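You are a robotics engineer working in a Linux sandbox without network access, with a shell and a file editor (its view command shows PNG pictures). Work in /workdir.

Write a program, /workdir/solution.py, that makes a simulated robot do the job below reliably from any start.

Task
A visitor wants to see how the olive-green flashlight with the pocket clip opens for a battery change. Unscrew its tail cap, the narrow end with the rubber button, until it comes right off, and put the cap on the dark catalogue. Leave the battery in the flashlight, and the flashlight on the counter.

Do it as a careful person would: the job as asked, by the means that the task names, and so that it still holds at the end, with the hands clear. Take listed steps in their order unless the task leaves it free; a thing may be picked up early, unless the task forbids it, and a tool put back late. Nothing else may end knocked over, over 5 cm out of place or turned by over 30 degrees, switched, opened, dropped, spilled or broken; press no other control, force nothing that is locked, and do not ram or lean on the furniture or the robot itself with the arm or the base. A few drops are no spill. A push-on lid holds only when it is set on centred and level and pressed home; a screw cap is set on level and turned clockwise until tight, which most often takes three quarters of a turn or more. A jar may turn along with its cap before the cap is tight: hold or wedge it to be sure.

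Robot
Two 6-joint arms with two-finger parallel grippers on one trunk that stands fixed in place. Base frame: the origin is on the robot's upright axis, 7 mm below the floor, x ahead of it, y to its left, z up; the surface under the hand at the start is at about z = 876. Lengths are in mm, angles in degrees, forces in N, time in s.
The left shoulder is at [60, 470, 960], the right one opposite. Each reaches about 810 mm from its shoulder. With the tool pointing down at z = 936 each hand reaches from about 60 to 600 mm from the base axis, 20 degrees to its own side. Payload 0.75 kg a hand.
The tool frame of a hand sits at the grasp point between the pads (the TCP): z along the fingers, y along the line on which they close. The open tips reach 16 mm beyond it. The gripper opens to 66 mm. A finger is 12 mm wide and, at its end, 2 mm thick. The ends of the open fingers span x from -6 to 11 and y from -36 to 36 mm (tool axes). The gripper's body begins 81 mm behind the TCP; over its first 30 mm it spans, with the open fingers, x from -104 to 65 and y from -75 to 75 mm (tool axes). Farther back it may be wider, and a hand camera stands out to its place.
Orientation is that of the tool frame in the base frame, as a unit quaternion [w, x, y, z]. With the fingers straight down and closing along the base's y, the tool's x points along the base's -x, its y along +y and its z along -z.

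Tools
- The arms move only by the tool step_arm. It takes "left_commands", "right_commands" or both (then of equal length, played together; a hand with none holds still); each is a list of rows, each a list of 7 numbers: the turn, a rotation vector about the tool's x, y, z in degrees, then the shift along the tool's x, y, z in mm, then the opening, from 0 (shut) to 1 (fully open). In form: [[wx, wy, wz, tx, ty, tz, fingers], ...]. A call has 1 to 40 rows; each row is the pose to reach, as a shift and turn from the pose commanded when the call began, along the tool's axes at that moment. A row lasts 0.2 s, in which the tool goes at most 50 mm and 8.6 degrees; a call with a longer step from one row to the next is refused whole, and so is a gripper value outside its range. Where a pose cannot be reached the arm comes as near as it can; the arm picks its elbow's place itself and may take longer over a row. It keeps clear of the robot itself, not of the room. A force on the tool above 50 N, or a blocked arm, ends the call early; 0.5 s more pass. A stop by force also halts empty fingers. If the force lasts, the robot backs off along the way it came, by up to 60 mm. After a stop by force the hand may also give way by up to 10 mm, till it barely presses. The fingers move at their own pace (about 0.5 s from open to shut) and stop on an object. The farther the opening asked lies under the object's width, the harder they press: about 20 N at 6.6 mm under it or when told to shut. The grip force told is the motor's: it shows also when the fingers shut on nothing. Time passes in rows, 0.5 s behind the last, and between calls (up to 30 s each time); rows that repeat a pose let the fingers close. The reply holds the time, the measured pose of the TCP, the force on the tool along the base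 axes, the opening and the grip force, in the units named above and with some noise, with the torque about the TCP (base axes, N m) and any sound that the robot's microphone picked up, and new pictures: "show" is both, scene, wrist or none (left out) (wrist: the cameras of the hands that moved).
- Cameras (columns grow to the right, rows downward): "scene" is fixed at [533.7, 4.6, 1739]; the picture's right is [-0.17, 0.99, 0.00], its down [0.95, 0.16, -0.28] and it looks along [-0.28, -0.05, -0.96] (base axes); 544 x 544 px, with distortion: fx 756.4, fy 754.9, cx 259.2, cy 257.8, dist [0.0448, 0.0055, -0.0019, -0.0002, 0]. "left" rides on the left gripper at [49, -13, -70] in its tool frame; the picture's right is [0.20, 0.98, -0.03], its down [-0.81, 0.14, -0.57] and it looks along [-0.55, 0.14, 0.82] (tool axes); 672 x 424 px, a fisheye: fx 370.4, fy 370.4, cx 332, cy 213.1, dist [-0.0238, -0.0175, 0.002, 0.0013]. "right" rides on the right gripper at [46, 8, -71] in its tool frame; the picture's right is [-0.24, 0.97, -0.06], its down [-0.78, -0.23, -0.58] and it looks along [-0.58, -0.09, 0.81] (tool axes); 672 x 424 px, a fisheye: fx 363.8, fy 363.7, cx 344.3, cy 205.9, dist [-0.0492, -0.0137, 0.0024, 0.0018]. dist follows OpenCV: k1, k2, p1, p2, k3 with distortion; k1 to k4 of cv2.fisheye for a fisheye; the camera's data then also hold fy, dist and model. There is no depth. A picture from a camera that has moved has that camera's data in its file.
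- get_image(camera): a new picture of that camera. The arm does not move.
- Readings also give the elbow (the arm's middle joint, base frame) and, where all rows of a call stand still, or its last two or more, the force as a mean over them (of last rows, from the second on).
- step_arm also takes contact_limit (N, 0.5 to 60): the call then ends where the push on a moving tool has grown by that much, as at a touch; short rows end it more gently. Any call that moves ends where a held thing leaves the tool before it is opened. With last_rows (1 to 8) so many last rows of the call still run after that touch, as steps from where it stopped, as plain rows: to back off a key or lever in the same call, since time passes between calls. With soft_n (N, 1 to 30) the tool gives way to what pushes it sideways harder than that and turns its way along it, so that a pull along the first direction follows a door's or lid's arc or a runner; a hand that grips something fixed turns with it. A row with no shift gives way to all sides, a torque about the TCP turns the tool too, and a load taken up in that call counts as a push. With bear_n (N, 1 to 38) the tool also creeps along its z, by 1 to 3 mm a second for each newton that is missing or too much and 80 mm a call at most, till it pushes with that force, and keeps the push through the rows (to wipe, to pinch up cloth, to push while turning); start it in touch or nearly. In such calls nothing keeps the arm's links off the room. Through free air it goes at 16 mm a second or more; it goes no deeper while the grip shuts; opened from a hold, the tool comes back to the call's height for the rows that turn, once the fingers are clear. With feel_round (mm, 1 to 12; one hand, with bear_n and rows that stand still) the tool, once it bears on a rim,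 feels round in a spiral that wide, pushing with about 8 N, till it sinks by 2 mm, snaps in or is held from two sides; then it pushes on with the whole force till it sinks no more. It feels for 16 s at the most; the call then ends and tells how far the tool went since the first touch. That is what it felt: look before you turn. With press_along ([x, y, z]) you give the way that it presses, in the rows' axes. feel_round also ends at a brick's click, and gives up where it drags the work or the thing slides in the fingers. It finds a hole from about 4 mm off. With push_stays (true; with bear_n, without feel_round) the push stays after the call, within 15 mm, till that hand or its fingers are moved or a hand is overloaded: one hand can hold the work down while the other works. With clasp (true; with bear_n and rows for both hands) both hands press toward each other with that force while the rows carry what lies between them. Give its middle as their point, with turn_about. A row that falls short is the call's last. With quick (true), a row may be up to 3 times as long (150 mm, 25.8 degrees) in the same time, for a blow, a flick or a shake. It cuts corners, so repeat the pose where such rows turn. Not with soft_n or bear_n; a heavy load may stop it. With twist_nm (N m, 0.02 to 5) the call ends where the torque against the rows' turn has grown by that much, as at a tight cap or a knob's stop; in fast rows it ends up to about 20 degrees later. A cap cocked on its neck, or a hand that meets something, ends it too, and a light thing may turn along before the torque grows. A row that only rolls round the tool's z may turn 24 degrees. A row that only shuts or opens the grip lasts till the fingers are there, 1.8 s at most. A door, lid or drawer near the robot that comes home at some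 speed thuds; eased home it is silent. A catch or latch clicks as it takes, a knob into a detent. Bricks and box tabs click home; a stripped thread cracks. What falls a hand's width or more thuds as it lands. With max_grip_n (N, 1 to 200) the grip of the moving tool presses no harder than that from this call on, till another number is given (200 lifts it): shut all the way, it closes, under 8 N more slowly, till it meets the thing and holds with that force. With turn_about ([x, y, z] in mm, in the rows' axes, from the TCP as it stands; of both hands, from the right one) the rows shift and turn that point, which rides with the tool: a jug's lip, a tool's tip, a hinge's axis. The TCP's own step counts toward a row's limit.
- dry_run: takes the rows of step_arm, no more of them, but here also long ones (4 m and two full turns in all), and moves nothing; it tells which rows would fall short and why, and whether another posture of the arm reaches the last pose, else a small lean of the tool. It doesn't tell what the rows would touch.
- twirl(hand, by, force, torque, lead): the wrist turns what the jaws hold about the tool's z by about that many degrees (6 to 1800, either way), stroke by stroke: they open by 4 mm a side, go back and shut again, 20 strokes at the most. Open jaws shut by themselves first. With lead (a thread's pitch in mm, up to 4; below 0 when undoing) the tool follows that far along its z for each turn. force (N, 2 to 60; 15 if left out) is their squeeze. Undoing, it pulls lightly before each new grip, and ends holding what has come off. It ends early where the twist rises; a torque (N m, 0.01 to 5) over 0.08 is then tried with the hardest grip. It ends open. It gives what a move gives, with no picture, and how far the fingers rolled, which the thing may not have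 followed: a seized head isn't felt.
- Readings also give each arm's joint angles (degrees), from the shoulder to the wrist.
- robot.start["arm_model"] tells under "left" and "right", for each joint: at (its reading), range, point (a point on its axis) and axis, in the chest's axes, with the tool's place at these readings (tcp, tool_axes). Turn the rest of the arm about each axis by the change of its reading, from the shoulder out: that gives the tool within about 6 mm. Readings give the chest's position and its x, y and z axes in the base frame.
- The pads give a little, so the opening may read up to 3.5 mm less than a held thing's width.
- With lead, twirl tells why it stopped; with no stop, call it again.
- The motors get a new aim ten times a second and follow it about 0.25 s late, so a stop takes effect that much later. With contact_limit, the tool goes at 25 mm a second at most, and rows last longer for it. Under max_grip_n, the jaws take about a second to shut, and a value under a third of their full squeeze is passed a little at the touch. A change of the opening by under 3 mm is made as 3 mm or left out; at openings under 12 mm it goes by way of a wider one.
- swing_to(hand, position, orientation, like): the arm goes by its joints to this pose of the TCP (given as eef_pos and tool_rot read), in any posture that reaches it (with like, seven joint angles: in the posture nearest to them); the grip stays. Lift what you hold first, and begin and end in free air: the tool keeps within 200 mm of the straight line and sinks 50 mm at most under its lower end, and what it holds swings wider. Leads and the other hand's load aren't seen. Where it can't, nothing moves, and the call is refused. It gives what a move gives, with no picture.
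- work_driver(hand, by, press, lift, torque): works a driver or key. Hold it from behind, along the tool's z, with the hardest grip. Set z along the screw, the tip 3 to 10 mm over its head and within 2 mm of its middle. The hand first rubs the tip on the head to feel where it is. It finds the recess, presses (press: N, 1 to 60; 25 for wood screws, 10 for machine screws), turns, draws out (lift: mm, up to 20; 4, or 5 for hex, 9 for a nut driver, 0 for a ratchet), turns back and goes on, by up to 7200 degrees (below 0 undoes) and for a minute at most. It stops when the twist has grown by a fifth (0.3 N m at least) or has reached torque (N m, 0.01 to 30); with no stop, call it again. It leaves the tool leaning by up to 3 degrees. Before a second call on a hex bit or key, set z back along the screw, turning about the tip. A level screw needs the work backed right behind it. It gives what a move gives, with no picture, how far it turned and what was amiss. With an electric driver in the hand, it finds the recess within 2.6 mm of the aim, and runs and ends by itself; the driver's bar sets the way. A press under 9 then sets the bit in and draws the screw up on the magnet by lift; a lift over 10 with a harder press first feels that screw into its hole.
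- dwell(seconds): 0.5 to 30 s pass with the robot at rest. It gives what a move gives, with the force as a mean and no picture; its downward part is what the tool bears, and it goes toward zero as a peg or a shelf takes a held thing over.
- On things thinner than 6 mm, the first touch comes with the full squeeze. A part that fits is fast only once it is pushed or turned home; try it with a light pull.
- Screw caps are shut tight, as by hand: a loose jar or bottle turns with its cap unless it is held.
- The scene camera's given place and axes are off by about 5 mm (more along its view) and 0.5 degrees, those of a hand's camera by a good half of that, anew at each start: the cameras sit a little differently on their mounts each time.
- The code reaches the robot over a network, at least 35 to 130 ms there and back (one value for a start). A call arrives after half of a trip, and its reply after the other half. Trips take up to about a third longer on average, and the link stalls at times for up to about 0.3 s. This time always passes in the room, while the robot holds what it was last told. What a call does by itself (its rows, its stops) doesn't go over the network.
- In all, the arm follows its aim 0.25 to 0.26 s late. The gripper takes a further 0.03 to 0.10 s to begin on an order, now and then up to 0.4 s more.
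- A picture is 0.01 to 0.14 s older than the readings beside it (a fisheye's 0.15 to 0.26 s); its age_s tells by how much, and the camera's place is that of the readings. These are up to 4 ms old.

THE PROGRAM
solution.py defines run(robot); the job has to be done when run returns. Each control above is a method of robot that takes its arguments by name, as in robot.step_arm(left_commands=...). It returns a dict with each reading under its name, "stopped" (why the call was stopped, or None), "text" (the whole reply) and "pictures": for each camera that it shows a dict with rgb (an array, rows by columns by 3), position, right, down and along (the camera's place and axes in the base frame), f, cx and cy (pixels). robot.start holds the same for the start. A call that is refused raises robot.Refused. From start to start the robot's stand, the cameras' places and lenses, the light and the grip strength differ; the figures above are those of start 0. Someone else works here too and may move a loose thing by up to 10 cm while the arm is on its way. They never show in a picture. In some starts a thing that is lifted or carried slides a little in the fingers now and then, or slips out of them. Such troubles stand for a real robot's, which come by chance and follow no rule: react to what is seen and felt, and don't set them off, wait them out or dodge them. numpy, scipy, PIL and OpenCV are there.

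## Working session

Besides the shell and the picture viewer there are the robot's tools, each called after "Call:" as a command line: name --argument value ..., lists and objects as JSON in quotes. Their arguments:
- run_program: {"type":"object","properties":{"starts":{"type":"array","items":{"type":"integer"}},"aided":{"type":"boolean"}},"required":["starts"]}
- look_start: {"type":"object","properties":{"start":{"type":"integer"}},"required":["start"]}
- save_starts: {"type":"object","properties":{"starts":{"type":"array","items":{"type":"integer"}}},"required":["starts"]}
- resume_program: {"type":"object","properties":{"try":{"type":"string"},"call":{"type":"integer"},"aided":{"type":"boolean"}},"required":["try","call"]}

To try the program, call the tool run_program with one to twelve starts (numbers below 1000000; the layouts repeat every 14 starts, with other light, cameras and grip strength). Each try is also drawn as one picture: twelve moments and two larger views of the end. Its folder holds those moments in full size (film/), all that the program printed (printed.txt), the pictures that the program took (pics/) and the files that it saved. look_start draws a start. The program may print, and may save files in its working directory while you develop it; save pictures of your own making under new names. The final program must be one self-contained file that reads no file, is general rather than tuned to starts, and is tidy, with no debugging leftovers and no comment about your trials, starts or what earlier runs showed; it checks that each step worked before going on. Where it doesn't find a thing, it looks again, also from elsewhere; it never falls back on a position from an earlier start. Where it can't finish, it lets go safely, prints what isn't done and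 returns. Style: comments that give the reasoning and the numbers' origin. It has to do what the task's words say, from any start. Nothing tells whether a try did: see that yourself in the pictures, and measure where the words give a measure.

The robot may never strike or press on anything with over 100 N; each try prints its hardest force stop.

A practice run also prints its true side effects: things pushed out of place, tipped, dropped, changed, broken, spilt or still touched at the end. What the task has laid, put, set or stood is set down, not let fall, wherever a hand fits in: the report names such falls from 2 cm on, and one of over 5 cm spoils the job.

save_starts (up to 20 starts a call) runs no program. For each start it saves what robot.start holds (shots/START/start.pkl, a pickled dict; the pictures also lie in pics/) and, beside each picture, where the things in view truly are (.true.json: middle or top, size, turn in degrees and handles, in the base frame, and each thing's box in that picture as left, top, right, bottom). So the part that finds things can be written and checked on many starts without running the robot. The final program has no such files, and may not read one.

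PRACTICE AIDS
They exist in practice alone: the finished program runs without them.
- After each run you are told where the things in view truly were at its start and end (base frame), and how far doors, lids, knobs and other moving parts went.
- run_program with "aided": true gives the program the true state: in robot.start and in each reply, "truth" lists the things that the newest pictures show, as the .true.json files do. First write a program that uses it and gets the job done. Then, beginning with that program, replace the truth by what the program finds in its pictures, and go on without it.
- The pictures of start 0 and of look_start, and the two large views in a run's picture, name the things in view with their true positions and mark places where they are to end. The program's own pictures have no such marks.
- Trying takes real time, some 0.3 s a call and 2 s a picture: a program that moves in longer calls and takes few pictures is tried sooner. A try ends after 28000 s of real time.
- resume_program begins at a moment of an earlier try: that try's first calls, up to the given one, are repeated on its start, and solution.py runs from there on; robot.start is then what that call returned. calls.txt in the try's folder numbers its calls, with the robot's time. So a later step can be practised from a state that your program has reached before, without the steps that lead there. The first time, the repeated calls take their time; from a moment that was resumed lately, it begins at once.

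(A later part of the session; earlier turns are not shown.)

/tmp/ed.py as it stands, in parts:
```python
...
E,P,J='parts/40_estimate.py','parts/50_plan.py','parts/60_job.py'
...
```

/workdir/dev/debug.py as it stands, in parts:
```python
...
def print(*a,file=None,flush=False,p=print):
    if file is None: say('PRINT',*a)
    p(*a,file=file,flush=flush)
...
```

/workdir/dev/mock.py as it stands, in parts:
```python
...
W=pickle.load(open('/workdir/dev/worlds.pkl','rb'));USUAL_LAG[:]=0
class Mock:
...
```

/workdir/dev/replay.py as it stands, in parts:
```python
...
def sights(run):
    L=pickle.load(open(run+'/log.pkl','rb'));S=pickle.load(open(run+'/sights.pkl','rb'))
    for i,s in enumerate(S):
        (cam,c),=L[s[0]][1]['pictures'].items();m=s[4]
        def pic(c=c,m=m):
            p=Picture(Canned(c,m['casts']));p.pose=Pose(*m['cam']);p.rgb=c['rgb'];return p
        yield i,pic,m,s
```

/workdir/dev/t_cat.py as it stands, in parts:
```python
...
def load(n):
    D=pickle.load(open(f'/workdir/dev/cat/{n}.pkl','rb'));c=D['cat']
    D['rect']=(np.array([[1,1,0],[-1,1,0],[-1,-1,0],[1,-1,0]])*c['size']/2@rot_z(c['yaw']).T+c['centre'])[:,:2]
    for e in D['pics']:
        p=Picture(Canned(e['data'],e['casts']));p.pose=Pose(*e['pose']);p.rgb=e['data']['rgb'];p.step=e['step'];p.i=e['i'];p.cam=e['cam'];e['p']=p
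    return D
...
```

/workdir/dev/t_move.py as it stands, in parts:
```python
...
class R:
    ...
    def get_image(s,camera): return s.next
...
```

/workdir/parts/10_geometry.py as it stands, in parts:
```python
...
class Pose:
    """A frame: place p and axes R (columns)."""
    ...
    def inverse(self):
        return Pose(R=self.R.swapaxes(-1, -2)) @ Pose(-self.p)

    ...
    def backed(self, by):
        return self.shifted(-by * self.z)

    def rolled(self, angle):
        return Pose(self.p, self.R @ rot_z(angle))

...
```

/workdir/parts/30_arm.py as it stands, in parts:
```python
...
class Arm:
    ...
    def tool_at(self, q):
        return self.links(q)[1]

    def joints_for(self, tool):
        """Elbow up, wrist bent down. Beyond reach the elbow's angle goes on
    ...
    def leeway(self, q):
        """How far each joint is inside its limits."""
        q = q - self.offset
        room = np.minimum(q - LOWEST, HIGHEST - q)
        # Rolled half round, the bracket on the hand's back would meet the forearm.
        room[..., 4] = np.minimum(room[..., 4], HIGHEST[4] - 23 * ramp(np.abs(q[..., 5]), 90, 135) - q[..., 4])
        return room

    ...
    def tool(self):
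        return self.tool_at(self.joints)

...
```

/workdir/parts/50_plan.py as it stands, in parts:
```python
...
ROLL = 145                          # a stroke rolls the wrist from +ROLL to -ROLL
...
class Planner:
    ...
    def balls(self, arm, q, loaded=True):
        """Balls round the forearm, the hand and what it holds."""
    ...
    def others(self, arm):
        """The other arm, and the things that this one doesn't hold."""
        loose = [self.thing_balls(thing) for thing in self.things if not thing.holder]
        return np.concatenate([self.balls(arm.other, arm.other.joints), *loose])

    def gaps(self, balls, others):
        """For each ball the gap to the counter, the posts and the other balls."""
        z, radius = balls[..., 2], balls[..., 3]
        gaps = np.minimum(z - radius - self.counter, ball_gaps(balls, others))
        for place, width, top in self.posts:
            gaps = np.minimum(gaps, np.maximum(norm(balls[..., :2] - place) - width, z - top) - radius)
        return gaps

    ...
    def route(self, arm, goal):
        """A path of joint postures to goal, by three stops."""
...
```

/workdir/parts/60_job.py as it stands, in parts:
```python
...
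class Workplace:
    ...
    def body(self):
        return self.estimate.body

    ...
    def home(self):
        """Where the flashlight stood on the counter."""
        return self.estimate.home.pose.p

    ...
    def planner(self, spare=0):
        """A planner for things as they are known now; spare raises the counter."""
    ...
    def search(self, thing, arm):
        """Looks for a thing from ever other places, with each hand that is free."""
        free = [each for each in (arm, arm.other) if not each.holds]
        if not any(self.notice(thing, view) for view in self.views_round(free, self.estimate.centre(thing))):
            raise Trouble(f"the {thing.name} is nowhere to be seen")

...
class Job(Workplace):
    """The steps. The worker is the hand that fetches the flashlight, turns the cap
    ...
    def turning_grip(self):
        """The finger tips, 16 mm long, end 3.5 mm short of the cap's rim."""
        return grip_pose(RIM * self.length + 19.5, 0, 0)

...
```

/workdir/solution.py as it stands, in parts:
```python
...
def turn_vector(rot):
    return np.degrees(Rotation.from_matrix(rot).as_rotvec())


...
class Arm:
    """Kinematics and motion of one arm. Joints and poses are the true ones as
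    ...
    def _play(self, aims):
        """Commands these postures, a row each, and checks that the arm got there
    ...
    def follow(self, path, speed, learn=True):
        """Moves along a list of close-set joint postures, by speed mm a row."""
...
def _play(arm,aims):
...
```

Call:
run_program --starts '[16,18,37,39,40]' --aided true

```text
start 16: the program ran to its end; ended at 313 s after 161 calls; force stops 0; side effects: none; picture: runs/032_start16/film.png
truly, at the start (base frame, mm): slim clip flashlight middle [118.0, 836.0, 1024.0], turned 82.0 degrees; lid middle [-37.0, 815.0, 1182.0], turned 130.0 degrees; finch flashlight tail switch middle [118.0, 836.0, 1112.0], slid to -0.0 (shut 0.0, open 3.0); tail cap middle [118.0, 836.0, 1097.0], turned 82.0 degrees; water bottle middle [-37.0, 815.0, 1075.0], turned 130.0 degrees; finch flashlight pocket clip middle [132.0, 834.0, 1054.0], turned to -0.0 degrees (shut 0.0, open 6.0); bound catalogue middle [286.0, 776.0, 969.0], turned -6.0 degrees; spec card middle [140.0, 1088.0, 1002.0], turned -4.0 degrees; spec card middle [-40.0, 1107.0, 1002.0], turned -5.0 degrees; slim fluted flashlight middle [139.0, 1156.0, 1063.0], turned -4.0 degrees
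truly, at the end (base frame, mm): slim clip flashlight middle [117.0, 834.0, 1024.0], turned 106.0 degrees; finch flashlight tail switch middle [280.0, 754.0, 1001.0], slid to -0.0 (shut 0.0, open 3.0); tail cap middle [280.0, 754.0, 986.0], turned -164.0 degrees; battery middle [117.0, 833.0, 1064.0], turned 112.0 degrees; finch flashlight pocket clip middle [130.0, 838.0, 1054.0], turned to -0.0 degrees (shut 0.0, open 6.0)
truly, parts that move: finch flashlight tail switch slides from 0 (shut) to 3 (open) mm: -0 at the start, -0 to -0 on the way, -0 at the end; finch flashlight pocket clip turns from 0 (shut) to 6 (open) degrees: -0 at the start, -0 to -0 on the way, -0 at the end; wren flashlight tail switch slides from 0 (shut) to 3 (open) mm: -0 at the start, -0 to -0 on the way, -0 at the end; flashlights drawer slides from 0 (shut) to 396 (open) mm: 0 at the start, 0 to 0 on the way, 0 at the end
Done.

start 18: the program ran to its end; ended at 193 s after 110 calls; force stops 0; side effects: none; picture: runs/032_start18/film.png
truly, at the start (base frame, mm): slim clip flashlight middle [421.0, 761.0, 1055.0], turned 60.0 degrees
truly, at the end (base frame, mm): slim clip flashlight middle [421.0, 758.0, 1055.0], turned 70.0 degrees; lid middle [271.0, 856.0, 1218.0], turned -69.0 degrees; finch flashlight tail switch middle [421.0, 758.0, 1146.0], slid to -0.0 (shut 0.0, open 3.0); tail cap middle [421.0, 758.0, 1131.0], turned 70.0 degrees; finch flashlight pocket clip middle [435.0, 753.0, 1086.0], turned to -0.0 degrees (shut 0.0, open 6.0); water bottle middle [271.0, 856.0, 1108.0], turned -69.0 degrees
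truly, parts that move: finch flashlight tail switch slides from 0 (shut) to 3 (open) mm: -0 at the start, -0 to -0 on the way, -0 at the end; finch flashlight pocket clip turns from 0 (shut) to 6 (open) degrees: -0 at the start, -0 to -0 on the way, -0 at the end; wren flashlight tail switch slides from 0 (shut) to 3 (open) mm: -0 at the start, -0 to -0 on the way, -0 at the end; flashlights drawer slides from 0 (shut) to 407 (open) mm: 0 at the start, 0 to 0 on the way, 0 at the end
Mishap: no clear way for the left arm.
Mishap: no clear way for the left arm.
Mishap: no clear way for the left arm.
Mishap: no clear way for the left arm.
Mishap: no clear way for the left arm.
Not done: the cap is still on; the cap does not stand on the catalogue.

start 37: the program ran to its end; ended at 374 s after 192 calls; force stops 0; side effects: none; picture: runs/032_start37/film.png
truly, at the start (base frame, mm): slim clip flashlight middle [542.0, -502.0, 1056.0], turned -11.0 degrees; finch flashlight tail switch middle [542.0, -502.0, 1145.0], slid to -0.0 (shut 0.0, open 3.0); tail cap middle [542.0, -502.0, 1130.0], turned -11.0 degrees; finch flashlight pocket clip middle [539.0, -516.0, 1086.0], turned to -0.0 degrees (shut 0.0, open 6.0); tumbler middle [622.0, -395.0, 1043.0], turned -133.0 degrees
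truly, at the end (base frame, mm): slim clip flashlight middle [538.0, -500.0, 1056.0], turned -7.0 degrees; battery middle [538.0, -500.0, 1096.0], turned -3.0 degrees; finch flashlight pocket clip middle [536.0, -514.0, 1086.0], turned to -0.0 degrees (shut 0.0, open 6.0); finch flashlight tail switch middle [476.0, -667.0, 1033.0], slid to -0.0 (shut 0.0, open 3.0); tail cap middle [476.0, -667.0, 1018.0], turned 120.0 degrees; bound catalogue middle [480.0, -672.0, 1000.0], turned -96.0 degrees; lid middle [717.0, -507.0, 1217.0], turned 118.0 degrees
truly, parts that move: finch flashlight tail switch slides from 0 (shut) to 3 (open) mm: -0 at the start, -0 to -0 on the way, -0 at the end; finch flashlight pocket clip turns from 0 (shut) to 6 (open) degrees: -0 at the start, -0 to -0 on the way, -0 at the end; wren flashlight tail switch slides from 0 (shut) to 3 (open) mm: -0 at the start, -0 to -0 on the way, -0 at the end
Mishap: the right hand has lost what it held.
Done.

start 39: the program ran to its end; ended at 409 s after 208 calls; force stops 0; side effects: none; picture: runs/032_start39/film.png
truly, at the start (base frame, mm): slim clip flashlight middle [565.0, 4.0, 954.0], turned -11.0 degrees; finch flashlight tail switch middle [565.0, 4.0, 1034.0], slid to -0.0 (shut 0.0, open 2.0); tail cap middle [565.0, 4.0, 1021.0], turned -11.0 degrees; finch flashlight pocket clip middle [562.0, -9.0, 981.0], turned to -0.0 degrees (shut 0.0, open 6.0); bound catalogue middle [524.0, -159.0, 903.0], turned -89.0 degrees; lid middle [704.0, 17.0, 1099.0], turned -161.0 degrees; water bottle middle [571.0, -384.0, 1000.0], turned -82.0 degrees
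truly, at the end (base frame, mm): slim clip flashlight middle [564.0, 3.0, 954.0], turned -20.0 degrees; lid middle [571.0, -384.0, 1099.0], turned -82.0 degrees
truly, parts that move: finch flashlight tail switch slides from 0 (shut) to 2 (open) mm: -0 at the start, -0 to -0 on the way, -0 at the end; finch flashlight pocket clip turns from 0 (shut) to 6 (open) degrees: -0 at the start, -0 to -0 on the way, -0 at the end; kite flashlight pocket clip turns from 0 (shut) to 6 (open) degrees: -0 at the start, -0 to -0 on the way, -0 at the end; wren flashlight tail switch slides from 0 (shut) to 2 (open) mm: -0 at the start, -0 to -0 on the way, -0 at the end
Mishap: the right hand has lost what it held.
Done.

start 40: the program ran to its end; ended at 394 s after 206 calls; force stops 0; side effects: none; picture: runs/032_start40/film.png
truly, at the start (base frame, mm): slim clip flashlight middle [547.0, -66.0, 953.0], turned -23.0 degrees; finch flashlight tail switch middle [547.0, -66.0, 1034.0], slid to -0.0 (shut 0.0, open 2.0); tail cap middle [547.0, -66.0, 1021.0], turned -23.0 degrees; bound catalogue middle [481.0, -227.0, 902.0], turned -96.0 degrees; lid middle [508.0, -493.0, 1099.0], turned -63.0 degrees; lid middle [685.0, -68.0, 1099.0], turned 80.0 degrees; water bottle middle [508.0, -493.0, 1000.0], turned -63.0 degrees; water bottle middle [685.0, -68.0, 1000.0], turned 80.0 degrees
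truly, at the end (base frame, mm): slim clip flashlight middle [545.0, -67.0, 953.0], turned -27.0 degrees; lid middle [508.0, -493.0, 1099.0], turned -63.0 degrees; lid middle [680.0, -431.0, 1099.0], turned -36.0 degrees
truly, parts that move: finch flashlight tail switch slides from 0 (shut) to 2 (open) mm: -0 at the start, -0 to -0 on the way, -0 at the end; finch flashlight pocket clip turns from 0 (shut) to 6 (open) degrees: -0 at the start, -0 to -0 on the way, -0 at the end; wren flashlight tail switch slides from 0 (shut) to 2 (open) mm: -0 at the start, -0 to -0 on the way, -0 at the end
Mishap: the right hand has lost what it held.
Done.
```

```bash
cd /workdir && grep -v "settle\|trace\|creep" runs/032_start18/dbg.txt | sed -n '/FETCH/,$p' | head -50 | cut -c1-170; grep -h meeting runs/0{28,30,31}_start18/dbg.txt
```

```text
[23 40s] FETCH
[23 40s] SEARCH
[24 42s]  go l [400 665 1225] q [-20 -4 68 -19 91 127]
[25 42s]   see#1 l fla ok0 0.86/0.90 inn [10 4 -9 0 0] L 148.0 tilt 0 err [8 -5 1] 0
[25 42s]   notice flashlight True [429 756 1072] [0 0 1]
[25 42s]  landing l [524 597 1024] cost 1.3 lean 0
[25 42s]  landing l [524 597 1024] cost 1.3 lean 0
[25 42s]  grip l cost 0.2 lean 10 az 128
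[25 42s]  landing r [479 533 1023] cost 1910.5 lean 24
[25 42s]  landing r [479 533 1023] cost 1910.5 lean 24
[25 42s]  grip r cost 3542.0 lean 70 az 165
[25 42s]  grip l cost 0.2 lean 10 az 128
[26 46s]   fingers l 66 -> 65.9 F [-11.8 -5 -13.4]
[27 50s]  go l [421 751 1169] q [-38 21 40 0 110 0]
[28 50s]   see#2 l fla ok0 0.91/0.84 inn [4 3 2 0 -1] L 148.1 tilt 0 err [8 -1 2] 0
[31 55s]   see#3 l fla ok0 0.79/0.97 inn [0 1 1 0 0] L 148.3 tilt 0 err [7 -2 2] 0
[33 60s]   see#4 l fla ok0 0.87/0.94 inn [1 0 -1 0 0] L 147.9 tilt 0 err [7 -1 3] 0
[35 63s]   see#5 l fla ok0 0.90/0.82 inn [0 0 0 0 0] L 147.8 tilt 0 err [7 -1 3] 0
[39 67s]   see#6 l fla ok0 0.82/0.82 inn [0 0 0 0 0] L 147.8 tilt 0 err [7 -1 3] 0
[44 75s]   fingers l 0 -> 26.3 F [0.3 -0.6 -4.9]
[46 78s]   see#7 l fla ok0 0.80/0.79 inn [0 1 1 0 -1] L 147.6 tilt 1 err [7 -1 1] 1
[46 78s] PASS_ON
[46 78s]  meeting [316 102 1113] tilt 35 lean 85
[47 86s]  go l [278 160 1210] q [56 -21 94 -1 61 11]
[48 86s]   see#8 l fla ok2 0.73/0.83 inn [0 -1 -7 -4 7] L 147.7 tilt 29 err [5 -1 1] 28
[49 94s]  go r [320 31 1178] q [49 17 62 46 64 -66]
[51 97s]   see#9 r fla ok0 0.69/0.70 inn [-7 1 7 -1 1] L 147.7 tilt 29 err [4 -2 0] 28
[53 103s]   see#10 r fla ok0 0.63/0.70 inn [5 3 3 -1 0] L 147.2 tilt 29 err [5 -1 0] 28
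[55 106s]   see#11 r fla ok0 0.41/0.42 inn [0 -1 0 0 0] L 147.3 tilt 29 err [5 -1 0] 28
[58 110s]   see#12 r fla NO0 0.35/0.40 inn [1 0 1 0 -1] L 147.3 tilt 29 err [5 -1 0] 28
[61 114s]   see#13 r fla NO0 0.43/0.27 inn [3 -1 -2 0 0] L 147.3 tilt 29 err [5 -1 0] 28
[63 118s]   fingers r 0 -> 27.4 F [-9.3 -15.9 -3.5]
[65 121s]   fingers l 44 -> 44.0 F [2.6 -2.9 6.3]
[67 125s]   fingers l 66 -> 65.9 F [-2.3 0.9 -5.6]
[68 125s]   see#14 l fla ok0 0.76/0.81 inn [-2 1 1 -1 1] L 147.3 tilt 28 err [6 1 1] 28
[68 125s] UNSCREW
[68 125s] PRINT Mishap: no clear way for the left arm.
[68 125s] RECOVER
[69 128s]   fingers l 66 -> 65.9 F [-2.9 0.4 -5.6]
[70 129s]   fingers r 0 -> 27.4 F [-12.7 -20.3 -4.2]
[70 129s] UNSCREW
[70 129s] PRINT Mishap: no clear way for the left arm.
[70 129s] RECOVER
[71 131s]   fingers l 66 -> 65.9 F [-3 0.5 -5.9]
[72 132s]   fingers r 0 -> 27.4 F [-12.7 -20.1 -3.9]
[72 132s] UNSCREW
[72 132s] PRINT Mishap: no clear way for the left arm.
[72 132s] RECOVER
[73 134s]   fingers l 66 -> 65.9 F [-2.9 0.4 -5.8]
[74 135s]   fingers r 0 -> 27.4 F [-12.4 -20.2 -3.8]
[43 74s]  meeting [296 98 1107] tilt 35 lean 85
[43 73s]  meeting [298 106 1108] tilt 35 lean 85
[45 75s]  meeting [295 103 1108] tilt 35 lean 84
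```

```bash
cd /workdir && cat dev/mock.py
```

```text
"""Kinematic mock: exercises planning and control flow with stubbed vision.  mock.py START[:event@call]..."""
import sys,glob,pickle,time,os
os.chdir('/tmp')
for _f in sorted(glob.glob('/workdir/parts/*.py')): exec(compile(open(_f).read(),_f,'exec'))
np.set_printoptions(linewidth=200,formatter={'float':lambda x:f'{round(float(x))+0:g}'})
W=pickle.load(open('/workdir/dev/worlds.pkl','rb'));USUAL_LAG[:]=0
class Mock:
    class Refused(Exception): pass
    def __init__(s,n,event=None):
        s.start=pickle.load(open(f'/workdir/shots/{n}/start.pkl','rb'));w=W[n];s.n=0;s.event=event
        b=w['slim clip flashlight'];s.L=b['size'][2]/0.825;s.z=b['foot_top_z'][0]
        s.pose={'flashlight':Pose([*b['centre'][:2],s.z])};s.pose['cap']=s.pose['flashlight'];s.turned=0;s.off=False
        c=w['bound catalogue'];s.cat=(np.array([[1,1,0],[-1,1,0],[-1,-1,0],[1,-1,0]])*c['size']/2@rot_z(c['yaw']).T+c['centre'])[:,:2]
        s.bottles=[np.array(x) for x in w.get('b',[])]
        s.tool={a:Pose(s.start[a+'_eef_pos'],Rotation.from_quat(np.roll(s.start[a+'_tool_rot'],-1)).as_matrix()) for a in('left','right')}
        s.width={a:66 for a in s.tool};s.held={a:None for a in s.tool}
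    def reply(s):
        d=dict(stopped=None)
        for a,t in s.tool.items(): d.update({a+'_eef_pos':t.p,a+'_tool_rot':np.roll(Rotation.from_matrix(t.R).as_quat(),1),a+'_width':s.width[a],a+'_wrist_force':[0,0,0]})
        return d
    def swing_to(s,**k): return s.reply()
    def drop(s,a,lying):
        name=s.held[a][0];s.held[a]=None;s.width[a]=0;rnd=np.random.default_rng(s.seed);h=0.91 if name=='cap' and s.off else 0.5
        c=s.pose[name].at(UP*h*s.L);c[2]=s.z+12;c[:2]+=rnd.normal(size=2)*25
        p=Pose(c,rot_z(s.seed)@rot_y(90*lying))@Pose(-UP*h*s.L)
        for k in ([name] if s.off else s.pose): s.pose[k]=p
        print('   ** drop',name,c,p.z*100)
    def step_arm(s,**k):
        (a,rows),=k.items();a=a.split('_')[0];rows=np.array(rows);s.n+=1
        P=Pose(rows[:,3:6],turn(rows[:,:3]));R=np.r_[[np.eye(3)],P.R]
        assert norm(turn_vector(R[:-1].swapaxes(1,2)@R[1:])).max()<8.6 and norm(np.diff(np.r_[[[0,0,0]],P.p],axis=0)).max()<50
        new=s.tool[a]@P.pick(-1);o='left' if a=='right' else 'right'
        if rows[-1,6]>0: s.width[a]=rows[-1,6]*66;s.held[a]=None
        elif s.width[a]>35:
            s.width[a]=0
            for name in('cap','flashlight'):
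                q=s.pose[name].inverse().at(new.p)
                if norm(q[:2])<16 and (0.83*s.L<q[2]<s.L+12 if name=='cap' else 0<q[2]<0.83*s.L): s.held[a]=name,new.inverse()@s.pose[name];s.width[a]=23;break
        elif s.held[a]:
            name,local=s.held[a];p=new@local
            if s.held[o] and not s.off:
                s.turned+=np.abs(turn_vector(R[:-1].swapaxes(1,2)@R[1:])[:,2]).sum()
                if s.turned<780: new=Pose(s.tool[a].p,new.R)
                else: s.off=True
            else:
                low=min(p.at(UP*h*s.L)[2] for h in((0.826,1) if name=='cap' and s.off else (0,0.8)))-12*norm(p.z[:2])
                floor=s.z+9*(depth_in(s.cat,[new.p])[0]>0)
                new=new.shifted(UP*max(floor-low,0))
                for k in ([name] if s.off else s.pose): s.pose[k]=new@local
        s.tool[a]=new
        if s.event and s.held[a] and STEP[0]==s.event and not (s.held[o] and not s.off): s.event=None;s.drop(a,True)
        return s.reply()
STEP=[None]
def setup(m):
    global bottle_places,catalogue_outline,cover_round,battery_shows,spot
    class S: support=cover=quality=0.5
    def vinit(v,arm): v.camera=arm.camera;v.arm,v.reading=arm,arm.reading;v.mount=Pose(CAMERA);v.pose=arm.tool@v.mount
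    View.__init__=vinit;Picture.__init__=lambda p,c:vars(p).update(pose=Pose([500,0,1700]),camera=c)
    bottle_places=lambda *a:m.bottles
    catalogue_outline=lambda *a:m.cat
    cover_round=lambda v,p:depth_in(m.cat,[p])[0]>12
    battery_shows=lambda *a:True
    def spot(p,L,profile,levels,lying=False):
        s=S();s.pose=m.pose['cap' if profile is CAP else 'flashlight'];s.picture=p;s.support=.6;s.centre=s.pose.at(middle_of(profile,L));return [s]
    def look(e,thing,view):
        e.x[e.LENGTH]=m.L;t=m.pose[thing.name]
        return norm(t.at(e.middle(thing))-e.centre(thing))<20
    Estimate.look=look;Estimate.take_in=lambda *a,**k:True
def wrap(cls,name,after=None,before=None):
    f=getattr(cls,name)
    def g(self,*a,**k):
        if before: before(self,*a,**k)
        r=f(self,*a,**k)
        if after: after(self,r,*a,**k)
        return r
    setattr(cls,name,g)
def _b(n): STEP[0]=n;print(n.upper(),end=' ')
for _n in 'fetch pass_on unscrew lay_cap take_back stand recover fetch_cap check'.split(): wrap(Job,_n,None,lambda j,*a,_n=_n,**k:_b(_n))
V='-v' in sys.argv
wrap(Planner,'_best_grip',lambda p,r,a,pose,*x: (V or 6<r[1]<40) and print(f'[grip {a.side[0]} {r[1]:.1f} lean {angle_between(r[0].z,-UP):.0f} back {norm(r[0].p[:2]):.0f}]',end=' '))
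wrap(Planner,'landing',lambda p,r,a,*x,**k: (V or STEP[0] in('lay_cap','stand','unscrew')) and print(f'[land {a.side[0]} {r[1]:.1f} lean {angle_between(r[0].z,-UP):.0f}]',end=' '))
wrap(Planner,'meeting',lambda p,r,*x: print('[meet',r[0].p,f'tilt {angle_between(r[0].z,UP):.0f}]',end=' '))
def _route(p,r,a,g):
    gap=p.gaps(p.balls(a,r),p.others(a)).min()
    if gap<15: print(f'<gap {gap:.0f}>',end=' ')
wrap(Planner,'route',_route)
if __name__=='__main__':
  for arg in sys.argv[1:]:
    if arg[0]=='-': continue
    n,ev,seed=(arg.split(':')+['',''])[:3];m=Mock(int(n),ev or None);m.seed=int(seed or 0);setup(m);t=time.time();print('==',arg,end=' ');STEP[0]=None
    run(m);print('   calls',m.n,f'{time.time()-t:.0f}s cap depth',depth_in(m.cat,[m.pose['cap'].at(UP*.9*m.L)]),'body',m.pose['flashlight'].p,m.pose['flashlight'].z*100,'yaw',round(bearing(m.pose['flashlight'].R[:,0])))
```

```bash
cd /workdir && sed -n '/PASS_ON/,/UNSCREW/p' runs/032_start18/dbg.txt | grep settle; cat > /tmp/c.py <<'EOF'
import sys; sys.argv=['x']
exec(open('/workdir/dev/mock.py').read().split("if __name__")[0])
W[18]=W[4]
m=Mock(18);j=Job(m)
S=pickle.load(open('/workdir/runs/032_start18/sights.pkl','rb'))
pose=Pose(*S[14][4]['fit']);l,r=j.arms
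j.estimate.x[24]=147.3
r.reading=np.array(eval(open('/tmp/q').read()),float)
l.reading=l.joints_for(l.tool_at(np.array([56,-21,94,-1,61,11.])).backed(65))
j.estimate.home.local=Pose([429,756,995]);j.body.holder=r;j.body.local=r.tool.inverse()@pose;j.worker=l
grip=j.turning_grip();grip=grip.rolled(ROLL-l.sign*l.joints_for(pose@grip)[5])
goal=l.joints_for((pose@grip).backed(65));P=j.planner()
print(l.joints,goal,l.leeway(goal),l.joints_for(pose@grip))
for q in (l.joints,goal): print(P.gaps(P.balls(l,q),P.others(l)))
try: P.route(l,goal)
except Trouble as t: print(t)
EOF
sed -n '/PASS_ON/,/UNSCREW/p' runs/032_start18/dbg.txt | grep settle | tail -1 | sed 's/.* q //; s/ /,/g' > /tmp/q; OMP_NUM_THREADS=1 python3 /tmp/c.py
```

```text
[57 110s]   settle r [-1.4 -0.7 -2.3] q [53 21 60 45 60 -65]
[60 114s]   settle r [-1.3 -0.3 -1.9] q [56 26 56 44 58 -64]
[62 116s]   settle r [-0.9 -1 -0.1] q [57 30 53 43 56 -63]
[56 -26 88 -1 71 11] [52 -7 55 4 104 -145] [33 53 34 164 -4 25] [53 -9 71 4 90 -145]
[192 219 254 274 246 219 106 103 100 152 103 132 35 55 80 29 50 76]
[214 206 211 229 258 228 125 125 121 173 120 154 49 71 97 49 71 97]
no clear way for the left arm
```

```bash
cd /workdir && cat > /tmp/d.py <<'EOF'
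import glob,re,numpy as np
LO=np.array([-150, -60, 21, -168, 12, -170]);HI=np.array([85, 66, 135, 168, 123, 170])
R={}
for f in sorted(glob.glob('runs/02[3-8]*/dbg.txt')+glob.glob('runs/03*/dbg.txt')):
    st=None
    for l in open(f):
        w=l.split()
        if '** DROP' in l: break
        if len(w)==3 and w[2] in('FETCH','PASS_ON','UNSCREW','LAY_CAP','TAKE_BACK','STAND','CHECK'): st=w[2]
        m=re.search(r' q \[(.*)\]',l)
        if m and st:
            q=np.array(m.group(1).split(),float);r=np.minimum(q-LO,HI-q);r[4]=min(r[4],123-23*np.clip((abs(q[5])-90)/45,0,1)-q[4])
            k=(st,f.split('/')[1].replace('_start',':'));R[k]=min(R.get(k,(99,0)),(r.min(),int(r.argmin())))
for st in('FETCH','PASS_ON','UNSCREW','LAY_CAP','TAKE_BACK','STAND','CHECK'):
    v=sorted((round(x[0]),x[1],k[1]) for k,x in R.items() if k[0]==st);print(st,len(v),v[:7])
EOF
python3 /tmp/d.py
```

```text
FETCH 63 [(9, 1, '028:35'), (10, 4, '028:19'), (11, 4, '026:2007'), (11, 5, '030:38'), (12, 4, '025:1002'), (12, 4, '030:32'), (13, 4, '026:2006')]
PASS_ON 56 [(-3, 1, '028:35'), (11, 1, '027:15'), (11, 2, '028:20'), (12, 1, '025:1004'), (13, 2, '024:2'), (13, 2, '027:18'), (14, 1, '030:35')]
UNSCREW 55 [(1, 4, '026:2007'), (4, 4, '025:1002'), (4, 4, '026:2010'), (5, 4, '025:1000'), (5, 4, '025:1003'), (5, 4, '027:19'), (5, 4, '028:19')]
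LAY_CAP 55 [(9, 4, '024:10'), (9, 4, '032:37'), (10, 4, '025:1000'), (10, 4, '025:1002'), (10, 4, '027:19'), (11, 1, '027:15'), (11, 1, '028:35')]
TAKE_BACK 47 [(11, 1, '025:1004'), (11, 1, '027:15'), (11, 4, '027:35'), (12, 1, '028:35'), (13, 1, '030:35'), (14, 1, '026:2003'), (14, 1, '026:2009')]
STAND 47 [(0, 2, '026:2009'), (0, 2, '028:35'), (2, 2, '027:35'), (5, 2, '026:2005'), (6, 2, '024:1'), (6, 2, '026:2002'), (6, 2, '026:2003')]
CHECK 45 [(12, 4, '027:18'), (13, 4, '024:2'), (13, 4, '025:1000'), (13, 4, '027:16'), (13, 4, '031:32'), (14, 4, '025:1003'), (14, 4, '026:2004')]
```

```bash
cd /workdir; python3 -c "
import pickle;d=pickle.load(open('shots/0/start.pkl','rb'));print(d['arm_model']['left']['range'])"; for r in 026_start2009 028_start35; do echo == $r; grep " grip " runs/$r/dbg.txt | tail -2;  sed -n '/STAND/,/CHECK/p' runs/$r/dbg.txt | grep -v creep | head -9| cut -c1-150; done
```

```text
[[-175.0, 175.0], [-104.0, 70.0], [0.0, 0.0], [2.0, 178.0], [-175.0, 175.0], [-105.0, 126.0], [-175.0, 175.0]]
== 026_start2009
[25 47s]  grip r cost 1.8 lean 35 az 135
[120 259s]  grip r cost 1.7 lean 35 az 135
[134 278s] STAND
[135 284s]  go l [344 365 1402] q [20 -17 51 0 90 0]
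[135 284s]  landing r [520 34 955] cost 2.3 lean 34
[136 289s]  go r [519 34 989] q [47 55 21 3 70 -3]
[137 289s]   see#26 r fla ok0 0.61/0.71 inn [1 1 -1 -1 0] L 130.8 tilt 1 err [3 -3 0] 2
[137 289s] SET_DOWN
[141 295s]   settle r [0.4 0.6 0.8] q [47 52 30 3 64 -3]
[149 305s]   fingers r 44 -> 43.6 F [-12.8 -12.7 -5]
[151 309s]   fingers r 66 -> 65.6 F [9.5 11.2 -1.3]
== 028_start35
[25 45s]  grip r cost 1.4 lean 40 az 158
[158 329s]  grip r cost 1.8 lean 35 az 142
[171 346s] STAND
[172 352s]  go l [350 365 1406] q [19 -16 49 1 90 0]
[172 352s]  landing r [504 53 945] cost 1.6 lean 35
[173 357s]  go r [505 52 977] q [51 56 21 -4 69 5]
[174 357s]   see#34 r fla ok0 0.79/0.84 inn [0 0 -1 0 1] L 134.1 tilt 1 err [10 -1 0] 3
[174 357s] SET_DOWN
[179 363s]   settle r [-1.1 -0.3 0.1] q [51 53 30 -3 63 6]
[185 370s]   fingers r 44 -> 43.6 F [-2.7 -3.2 -3.1]
[187 374s]   fingers r 66 -> 65.7 F [19 22.3 4.8]
```

```bash
cd /workdir && grep -l dry_run runs/*/solution.py | head; for f in $(grep -l dry_run runs/*/solution.py); do d=$(dirname $f); echo == $d; head -c 1500 $d/printed.txt; done
```

```text
runs/010_start0/solution.py
== runs/010_start0
go               [ 2.9  2.2 -8.4] [-0.1   1.59 -0.67  0.23  0.54  0.09] [14. 12.  8.]
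hold             [ 2.9  2.2 -8.4] [-0.1   1.59 -0.67  0.23  0.54  0.09] [14. 12.  6.]
hold             [ 2.9  2.2 -8.4] [-0.1   1.59 -0.67  0.23  0.54  0.09] [13. 13.  7.]
hold             [ 2.9  2.2 -8.4] [-0.1   1.59 -0.67  0.23  0.54  0.09] [13. 11.  7.]
dwell            [ 2.9  2.2 -8.4] [-0.1   1.59 -0.67  0.23  0.54  0.09] [14. 12.  7.]
10 [0, 0, -30]   [ 2.3  1.1 -4.9] [-0.07  1.28 -0.93 -0.01  0.92  0.29] [13. 10.  5.]
hold             [ 2.3  1.  -5.1] [-0.08  1.27 -0.88 -0.    0.88  0.28] [13.  9.  6.]
3 [0, 0, 30]     [  0.3   0.2 -13.9] [-0.07  1.3   0.6   0.16  0.07  0.01] [-0.  1. -9.]
hold             [  0.5   0.2 -13.3] [-0.09  1.32  0.45  0.17  0.19 -0.01] [  1.  -1. -10.]
3 [0, 0, -30]    [ 1.3  0.5 -5.2] [-0.09  0.92 -0.37  0.08  0.46  0.09] [12. 10.  6.]
hold             [ 1.3  0.5 -5.3] [-0.09  0.93 -0.36  0.08  0.44  0.09] [12. 10.  6.]
3 [23, 19, 0]    [-2.4 -2.1  1.8] [-0.04 -0.69  0.56  0.06  0.03  0.18] [-13. -10.  -9.]
hold             [-2.3 -2.   1.8] [-0.04 -0.66  0.52  0.06  0.04  0.18] [-14. -10.  -8.]
3 [-23, -19, 0]  [ 1.2  1.6 -8.5] [ 0.07  1.32 -0.31 -0.    0.38  0.31] [14. 12.  6.]
hold             [ 1.2  1.6 -8.6] [ 0.07  1.32 -0.29 -0.    0.36  0.31] [15. 11.  6.]
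3 [-19, 23, 0]   [ 1.1  0.1 -8.2] [-0.13  1.12 -0.14  0.11  0.42  0.04] [9. 7. 2.]
hold             [ 1.1  0.2 -8.2] [-0.12  1.14 -0.16  0.11  0.42  0.06] [8. 7. 1.]
3 [19, -23, 0]   [ 0.3  2.  -
```

```bash
cd /workdir && grep -n -A8 dry_run runs/010_start0/solution.py | tail -20; tail -n 22 runs/010_start0/printed.txt | cut -c1-260
```

```text
118:    d=robot.dry_run(right_commands=[[0,0,0,0,0,0,1],[0,0,0,-500,0,0,1]]);print({k:v for k,v in d.items()})
hold             [ 2.3  1.  -5.1] [-0.08  1.27 -0.88 -0.    0.88  0.28] [13.  9.  6.]
3 [0, 0, 30]     [  0.3   0.2 -13.9] [-0.07  1.3   0.6   0.16  0.07  0.01] [-0.  1. -9.]
hold             [  0.5   0.2 -13.3] [-0.09  1.32  0.45  0.17  0.19 -0.01] [  1.  -1. -10.]
3 [0, 0, -30]    [ 1.3  0.5 -5.2] [-0.09  0.92 -0.37  0.08  0.46  0.09] [12. 10.  6.]
hold             [ 1.3  0.5 -5.3] [-0.09  0.93 -0.36  0.08  0.44  0.09] [12. 10.  6.]
3 [23, 19, 0]    [-2.4 -2.1  1.8] [-0.04 -0.69  0.56  0.06  0.03  0.18] [-13. -10.  -9.]
hold             [-2.3 -2.   1.8] [-0.04 -0.66  0.52  0.06  0.04  0.18] [-14. -10.  -8.]
3 [-23, -19, 0]  [ 1.2  1.6 -8.5] [ 0.07  1.32 -0.31 -0.    0.38  0.31] [14. 12.  6.]
hold             [ 1.2  1.6 -8.6] [ 0.07  1.32 -0.29 -0.    0.36  0.31] [15. 11.  6.]
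3 [-19, 23, 0]   [ 1.1  0.1 -8.2] [-0.13  1.12 -0.14  0.11  0.42  0.04] [9. 7. 2.]
hold             [ 1.1  0.2 -8.2] [-0.12  1.14 -0.16  0.11  0.42  0.06] [8. 7. 1.]
3 [19, -23, 0]   [ 0.3  2.  -8.3] [ 0.27  1.18 -0.16 -0.23  0.28  0.43] [12. 10.  3.]
hold             [ 0.3  1.9 -8.3] [ 0.2   1.15 -0.12 -0.07  0.23  0.31] [12. 10.  3.]
2                [  0.1   1.8 -10.4] [ 0.21  1.15  0.29 -0.07 -0.17  0.31] [ 5.  5. -6.]
2                [ -0.4   0.9 -12.7] [ 0.22  1.24  0.51 -0.23 -0.09  0.52] [-0.  1. -9.]
2                [ -0.9   0.5 -13.2] [ 0.2   1.18  0.65 -0.18 -0.06  0.49] [ -0.   2. -11.]
2                [  0.7  -0.1 -12.1] [-0.09  1.22  0.43  0.07 -0.03 -0.03] [ 0.  0. -8.]
-2               [  0.7  -0.1 -10. ] [-0.09  1.19  0.07  0.06  0.37 -0.03] [ 5.  5. -2.]
-2               [ 1.8  0.7 -7.5] [-0.1   1.2  -0.33  0.07  0.4  -0.03] [12. 10.  6.]
-2               [ 1.7  0.5 -7.3] [-0.11  1.16 -0.32  0.04  0.42  0.08] [13. 10.  6.]
-2               [ 1.2  0.3 -7. ] [-0.06  1.   -0.16 -0.02  0.31  0.14] [14. 10.  5.]
{'stopped': None, 'text': 'right hand would fall short: row 2 (row 2: the arm is stretched; short by 335.0 mm and 0.0 degrees; no clear posture reaches the last pose from here)', 'right hand would fall short': 'row 2 (row 2: the arm is stretched; short by 335.
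```

```bash
cd /workdir && cat parts/[0-3]*.py > solution.py && cat >> solution.py <<'EOF'

def run(robot):
    import re
    l, r = Arm(robot, "left"), Arm(robot, "right"); l.other, r.other = r, l
    for arm in (l, r):
        out = []
        for roll in (0, 60, 90, 110, 125, 145, 168, -90, -110, -125, -145):
            q = np.array([0, -10, 55, 0, 90, roll], float)
            arm.follow(np.linspace(arm.joints, q, 20)[1:], 40)
            aims = np.tile(arm.aim, (36, 1)); aims[:, 4] = np.arange(91, 127)
            steps = arm.tool_at(arm.aim).inverse() @ arm.tool_at(aims)
            rows = np.c_[turn_vector(steps.R), steps.p, np.ones(36)]
            t = robot.dry_run(**{arm.side + "_commands": rows.tolist()})["text"]
            m = re.search(r"rows? (\d+)", t)
            out.append((roll, 90 + int(m.group(1)) if m and "short" in t else None))
            if roll == 145: print(t[:260])
        print(arm.side, out)
EOF
python3 -c "import ast;ast.parse(open('/workdir/solution.py').read());print('built')"
```

```text
built
```

Call:
run_program --starts '[18]' --aided true

```text
start 18: the program ran to its end; ended at 57 s after 46 calls; force stops 0; side effects: none; picture: runs/033_start18/film.png
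truly, at the start (base frame, mm): slim clip flashlight middle [421.0, 761.0, 1055.0], turned 60.0 degrees
truly, at the end (base frame, mm): slim clip flashlight middle [421.0, 761.0, 1055.0], turned 60.0 degrees; finch flashlight tail switch middle [421.0, 761.0, 1146.0], slid to -0.0 (shut 0.0, open 3.0); tail cap middle [421.0, 761.0, 1131.0], turned 60.0 degrees; finch flashlight pocket clip middle [433.0, 753.0, 1086.0], turned to -0.0 degrees (shut 0.0, open 6.0); bound catalogue middle [537.0, 605.0, 998.0], turned -43.0 degrees; lid middle [271.0, 856.0, 1218.0], turned -69.0 degrees
truly, parts that move: finch flashlight tail switch slides from 0 (shut) to 3 (open) mm: -0 at the start, -0 to -0 on the way, -0 at the end; finch flashlight pocket clip turns from 0 (shut) to 6 (open) degrees: -0 at the start, -0 to -0 on the way, -0 at the end
every row is in reach
left [(0, None), (60, None), (90, None), (110, None), (125, None), (145, None), (168, None), (-90, None), (-110, None), (-125, None), (-145, None)]
every row is in reach
right [(0, None), (60, None), (90, None), (110, None), (125, None), (145, None), (168, None), (-90, None), (-110, None), (-125, None), (-145, None)]
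```

```bash
cd /workdir && cp dev/good3.py solution.py; grep -h -i "itself\|own body\|self" runs/*/dbg.txt runs/*/printed.txt 2>/dev/null | cut -c1-330 | sort | uniq -c | sort -rn | head; grep -l -i "blocked" runs/*/dbg.txt runs/*/printed.txt
```

```text
     23     r=f(self,*a,**k)
     12     if any(self.confirm(sighting, found) for sighting in sorted(found, key=votes, reverse=True)[:3]):
      6     return self.planner().grip(arm, self.body.pose, RIM * self.length + 15)
      6     return self._best_grip(arm, pose, grip_pose(height, lean, azimuth), (lean / 40) ** 2)
      6     return min(self.arms, key=cost)
      6     arm = self.worker_for(self.fetching_grip)
      2     self.look(worker, body)
      2     raise Trouble(f"the {self.side} hand can't reach that far")
      1 EXC     return self._answer()
      1     self.shut_on(worker, body)
runs/031_start37/dbg.txt
runs/031_start37/printed.txt
```

```bash
cd /workdir && cat parts/[0-3]*.py > solution.py && cat >> solution.py <<'EOF'

def run(robot):
    l, r = Arm(robot, "left"), Arm(robot, "right"); l.other, r.other = r, l
    arm = r
    for roll in (125, 145, 168, -145):
        q = np.array([40, 10, 50, 90, 90, roll], float)
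        arm.follow(np.linspace(arm.joints, q, 20)[1:], 40)
        out = []
        for pitch in range(96, 125, 2):
            aims = np.tile(arm.aim, (2, 1)); aims[:, 4] = pitch
            arm._play(aims)
            lag = arm.reading[4] - pitch
            out.append(f"{pitch}:{lag:.1f}")
            if lag < -1.5: break
        print(roll, *out)
        if roll == 168: robot.get_image(camera="scene")
        arm.follow(np.linspace(arm.joints, q, 20)[1:], 40)
EOF
python3 -c "import ast;ast.parse(open('/workdir/solution.py').read());print('built')"
```

```text
built
```

Call:
run_program --starts '[0]' --aided true

```text
start 0: the program ran to its end; ended at 85 s after 72 calls; force stops 0; side effects: none; picture: runs/034_start0/film.png
truly, at the start (base frame, mm): slim clip flashlight middle [490.0, -44.0, 929.0], turned -14.0 degrees; finch flashlight tail switch middle [490.0, -44.0, 1008.0], slid to -0.0 (shut 0.0, open 2.0); tail cap middle [490.0, -44.0, 995.0], turned -14.0 degrees; bound catalogue middle [437.0, -221.0, 880.0], turned -93.0 degrees; lid middle [502.0, -461.0, 1071.0], turned -103.0 degrees; water bottle middle [502.0, -461.0, 975.0], turned -103.0 degrees; lid middle [638.0, -369.0, 1071.0], turned -58.0 degrees; water bottle middle [638.0, -369.0, 975.0], turned -58.0 degrees
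truly, at the end (base frame, mm): slim clip flashlight middle [490.0, -44.0, 929.0], turned -14.0 degrees; finch flashlight tail switch middle [490.0, -44.0, 1008.0], slid to -0.0 (shut 0.0, open 2.0); tail cap middle [490.0, -44.0, 995.0], turned -14.0 degrees; bound catalogue middle [437.0, -221.0, 880.0], turned -93.0 degrees; flashlights drawer middle [464.0, 250.0, 753.0], slid to 43.9 (shut 0.0, open 353.0)
truly, parts that move: finch flashlight tail switch slides from 0 (shut) to 2 (open) mm: -0 at the start, -0 to -0 on the way, -0 at the end; flashlights drawer slides from 0 (shut) to 353 (open) mm: 43.9 at the start, 43.9 to 43.9 on the way, 43.9 at the end
125 96:0.0 98:-0.3 100:-0.4 102:-0.4 104:-0.4 106:-0.4 108:0.0 110:-0.4 112:-0.1 114:-0.1 116:-0.2 118:-0.2 120:-0.2 122:-0.1 124:-0.1
145 96:-0.2 98:-0.1 100:-0.2 102:-0.1 104:-0.4 106:-0.3 108:-0.1 110:-0.2 112:-0.3 114:-0.3 116:-0.2 118:-0.2 120:-0.3 122:-0.2 124:-0.2
168 96:-0.8 98:-0.3 100:-0.4 102:-0.5 104:-0.2 106:-0.2 108:-0.3 110:-0.1 112:-0.2 114:-0.3 116:-0.2 118:-0.2 120:-0.4 122:-0.2 124:-0.1
-145 96:-0.1 98:-0.2 100:-0.3 102:-0.1 104:-0.2 106:-0.1 108:-0.1 110:-0.2 112:-0.3 114:-0.3 116:-0.3 118:-0.1 120:-0.4 122:-0.5 124:-0.4
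```

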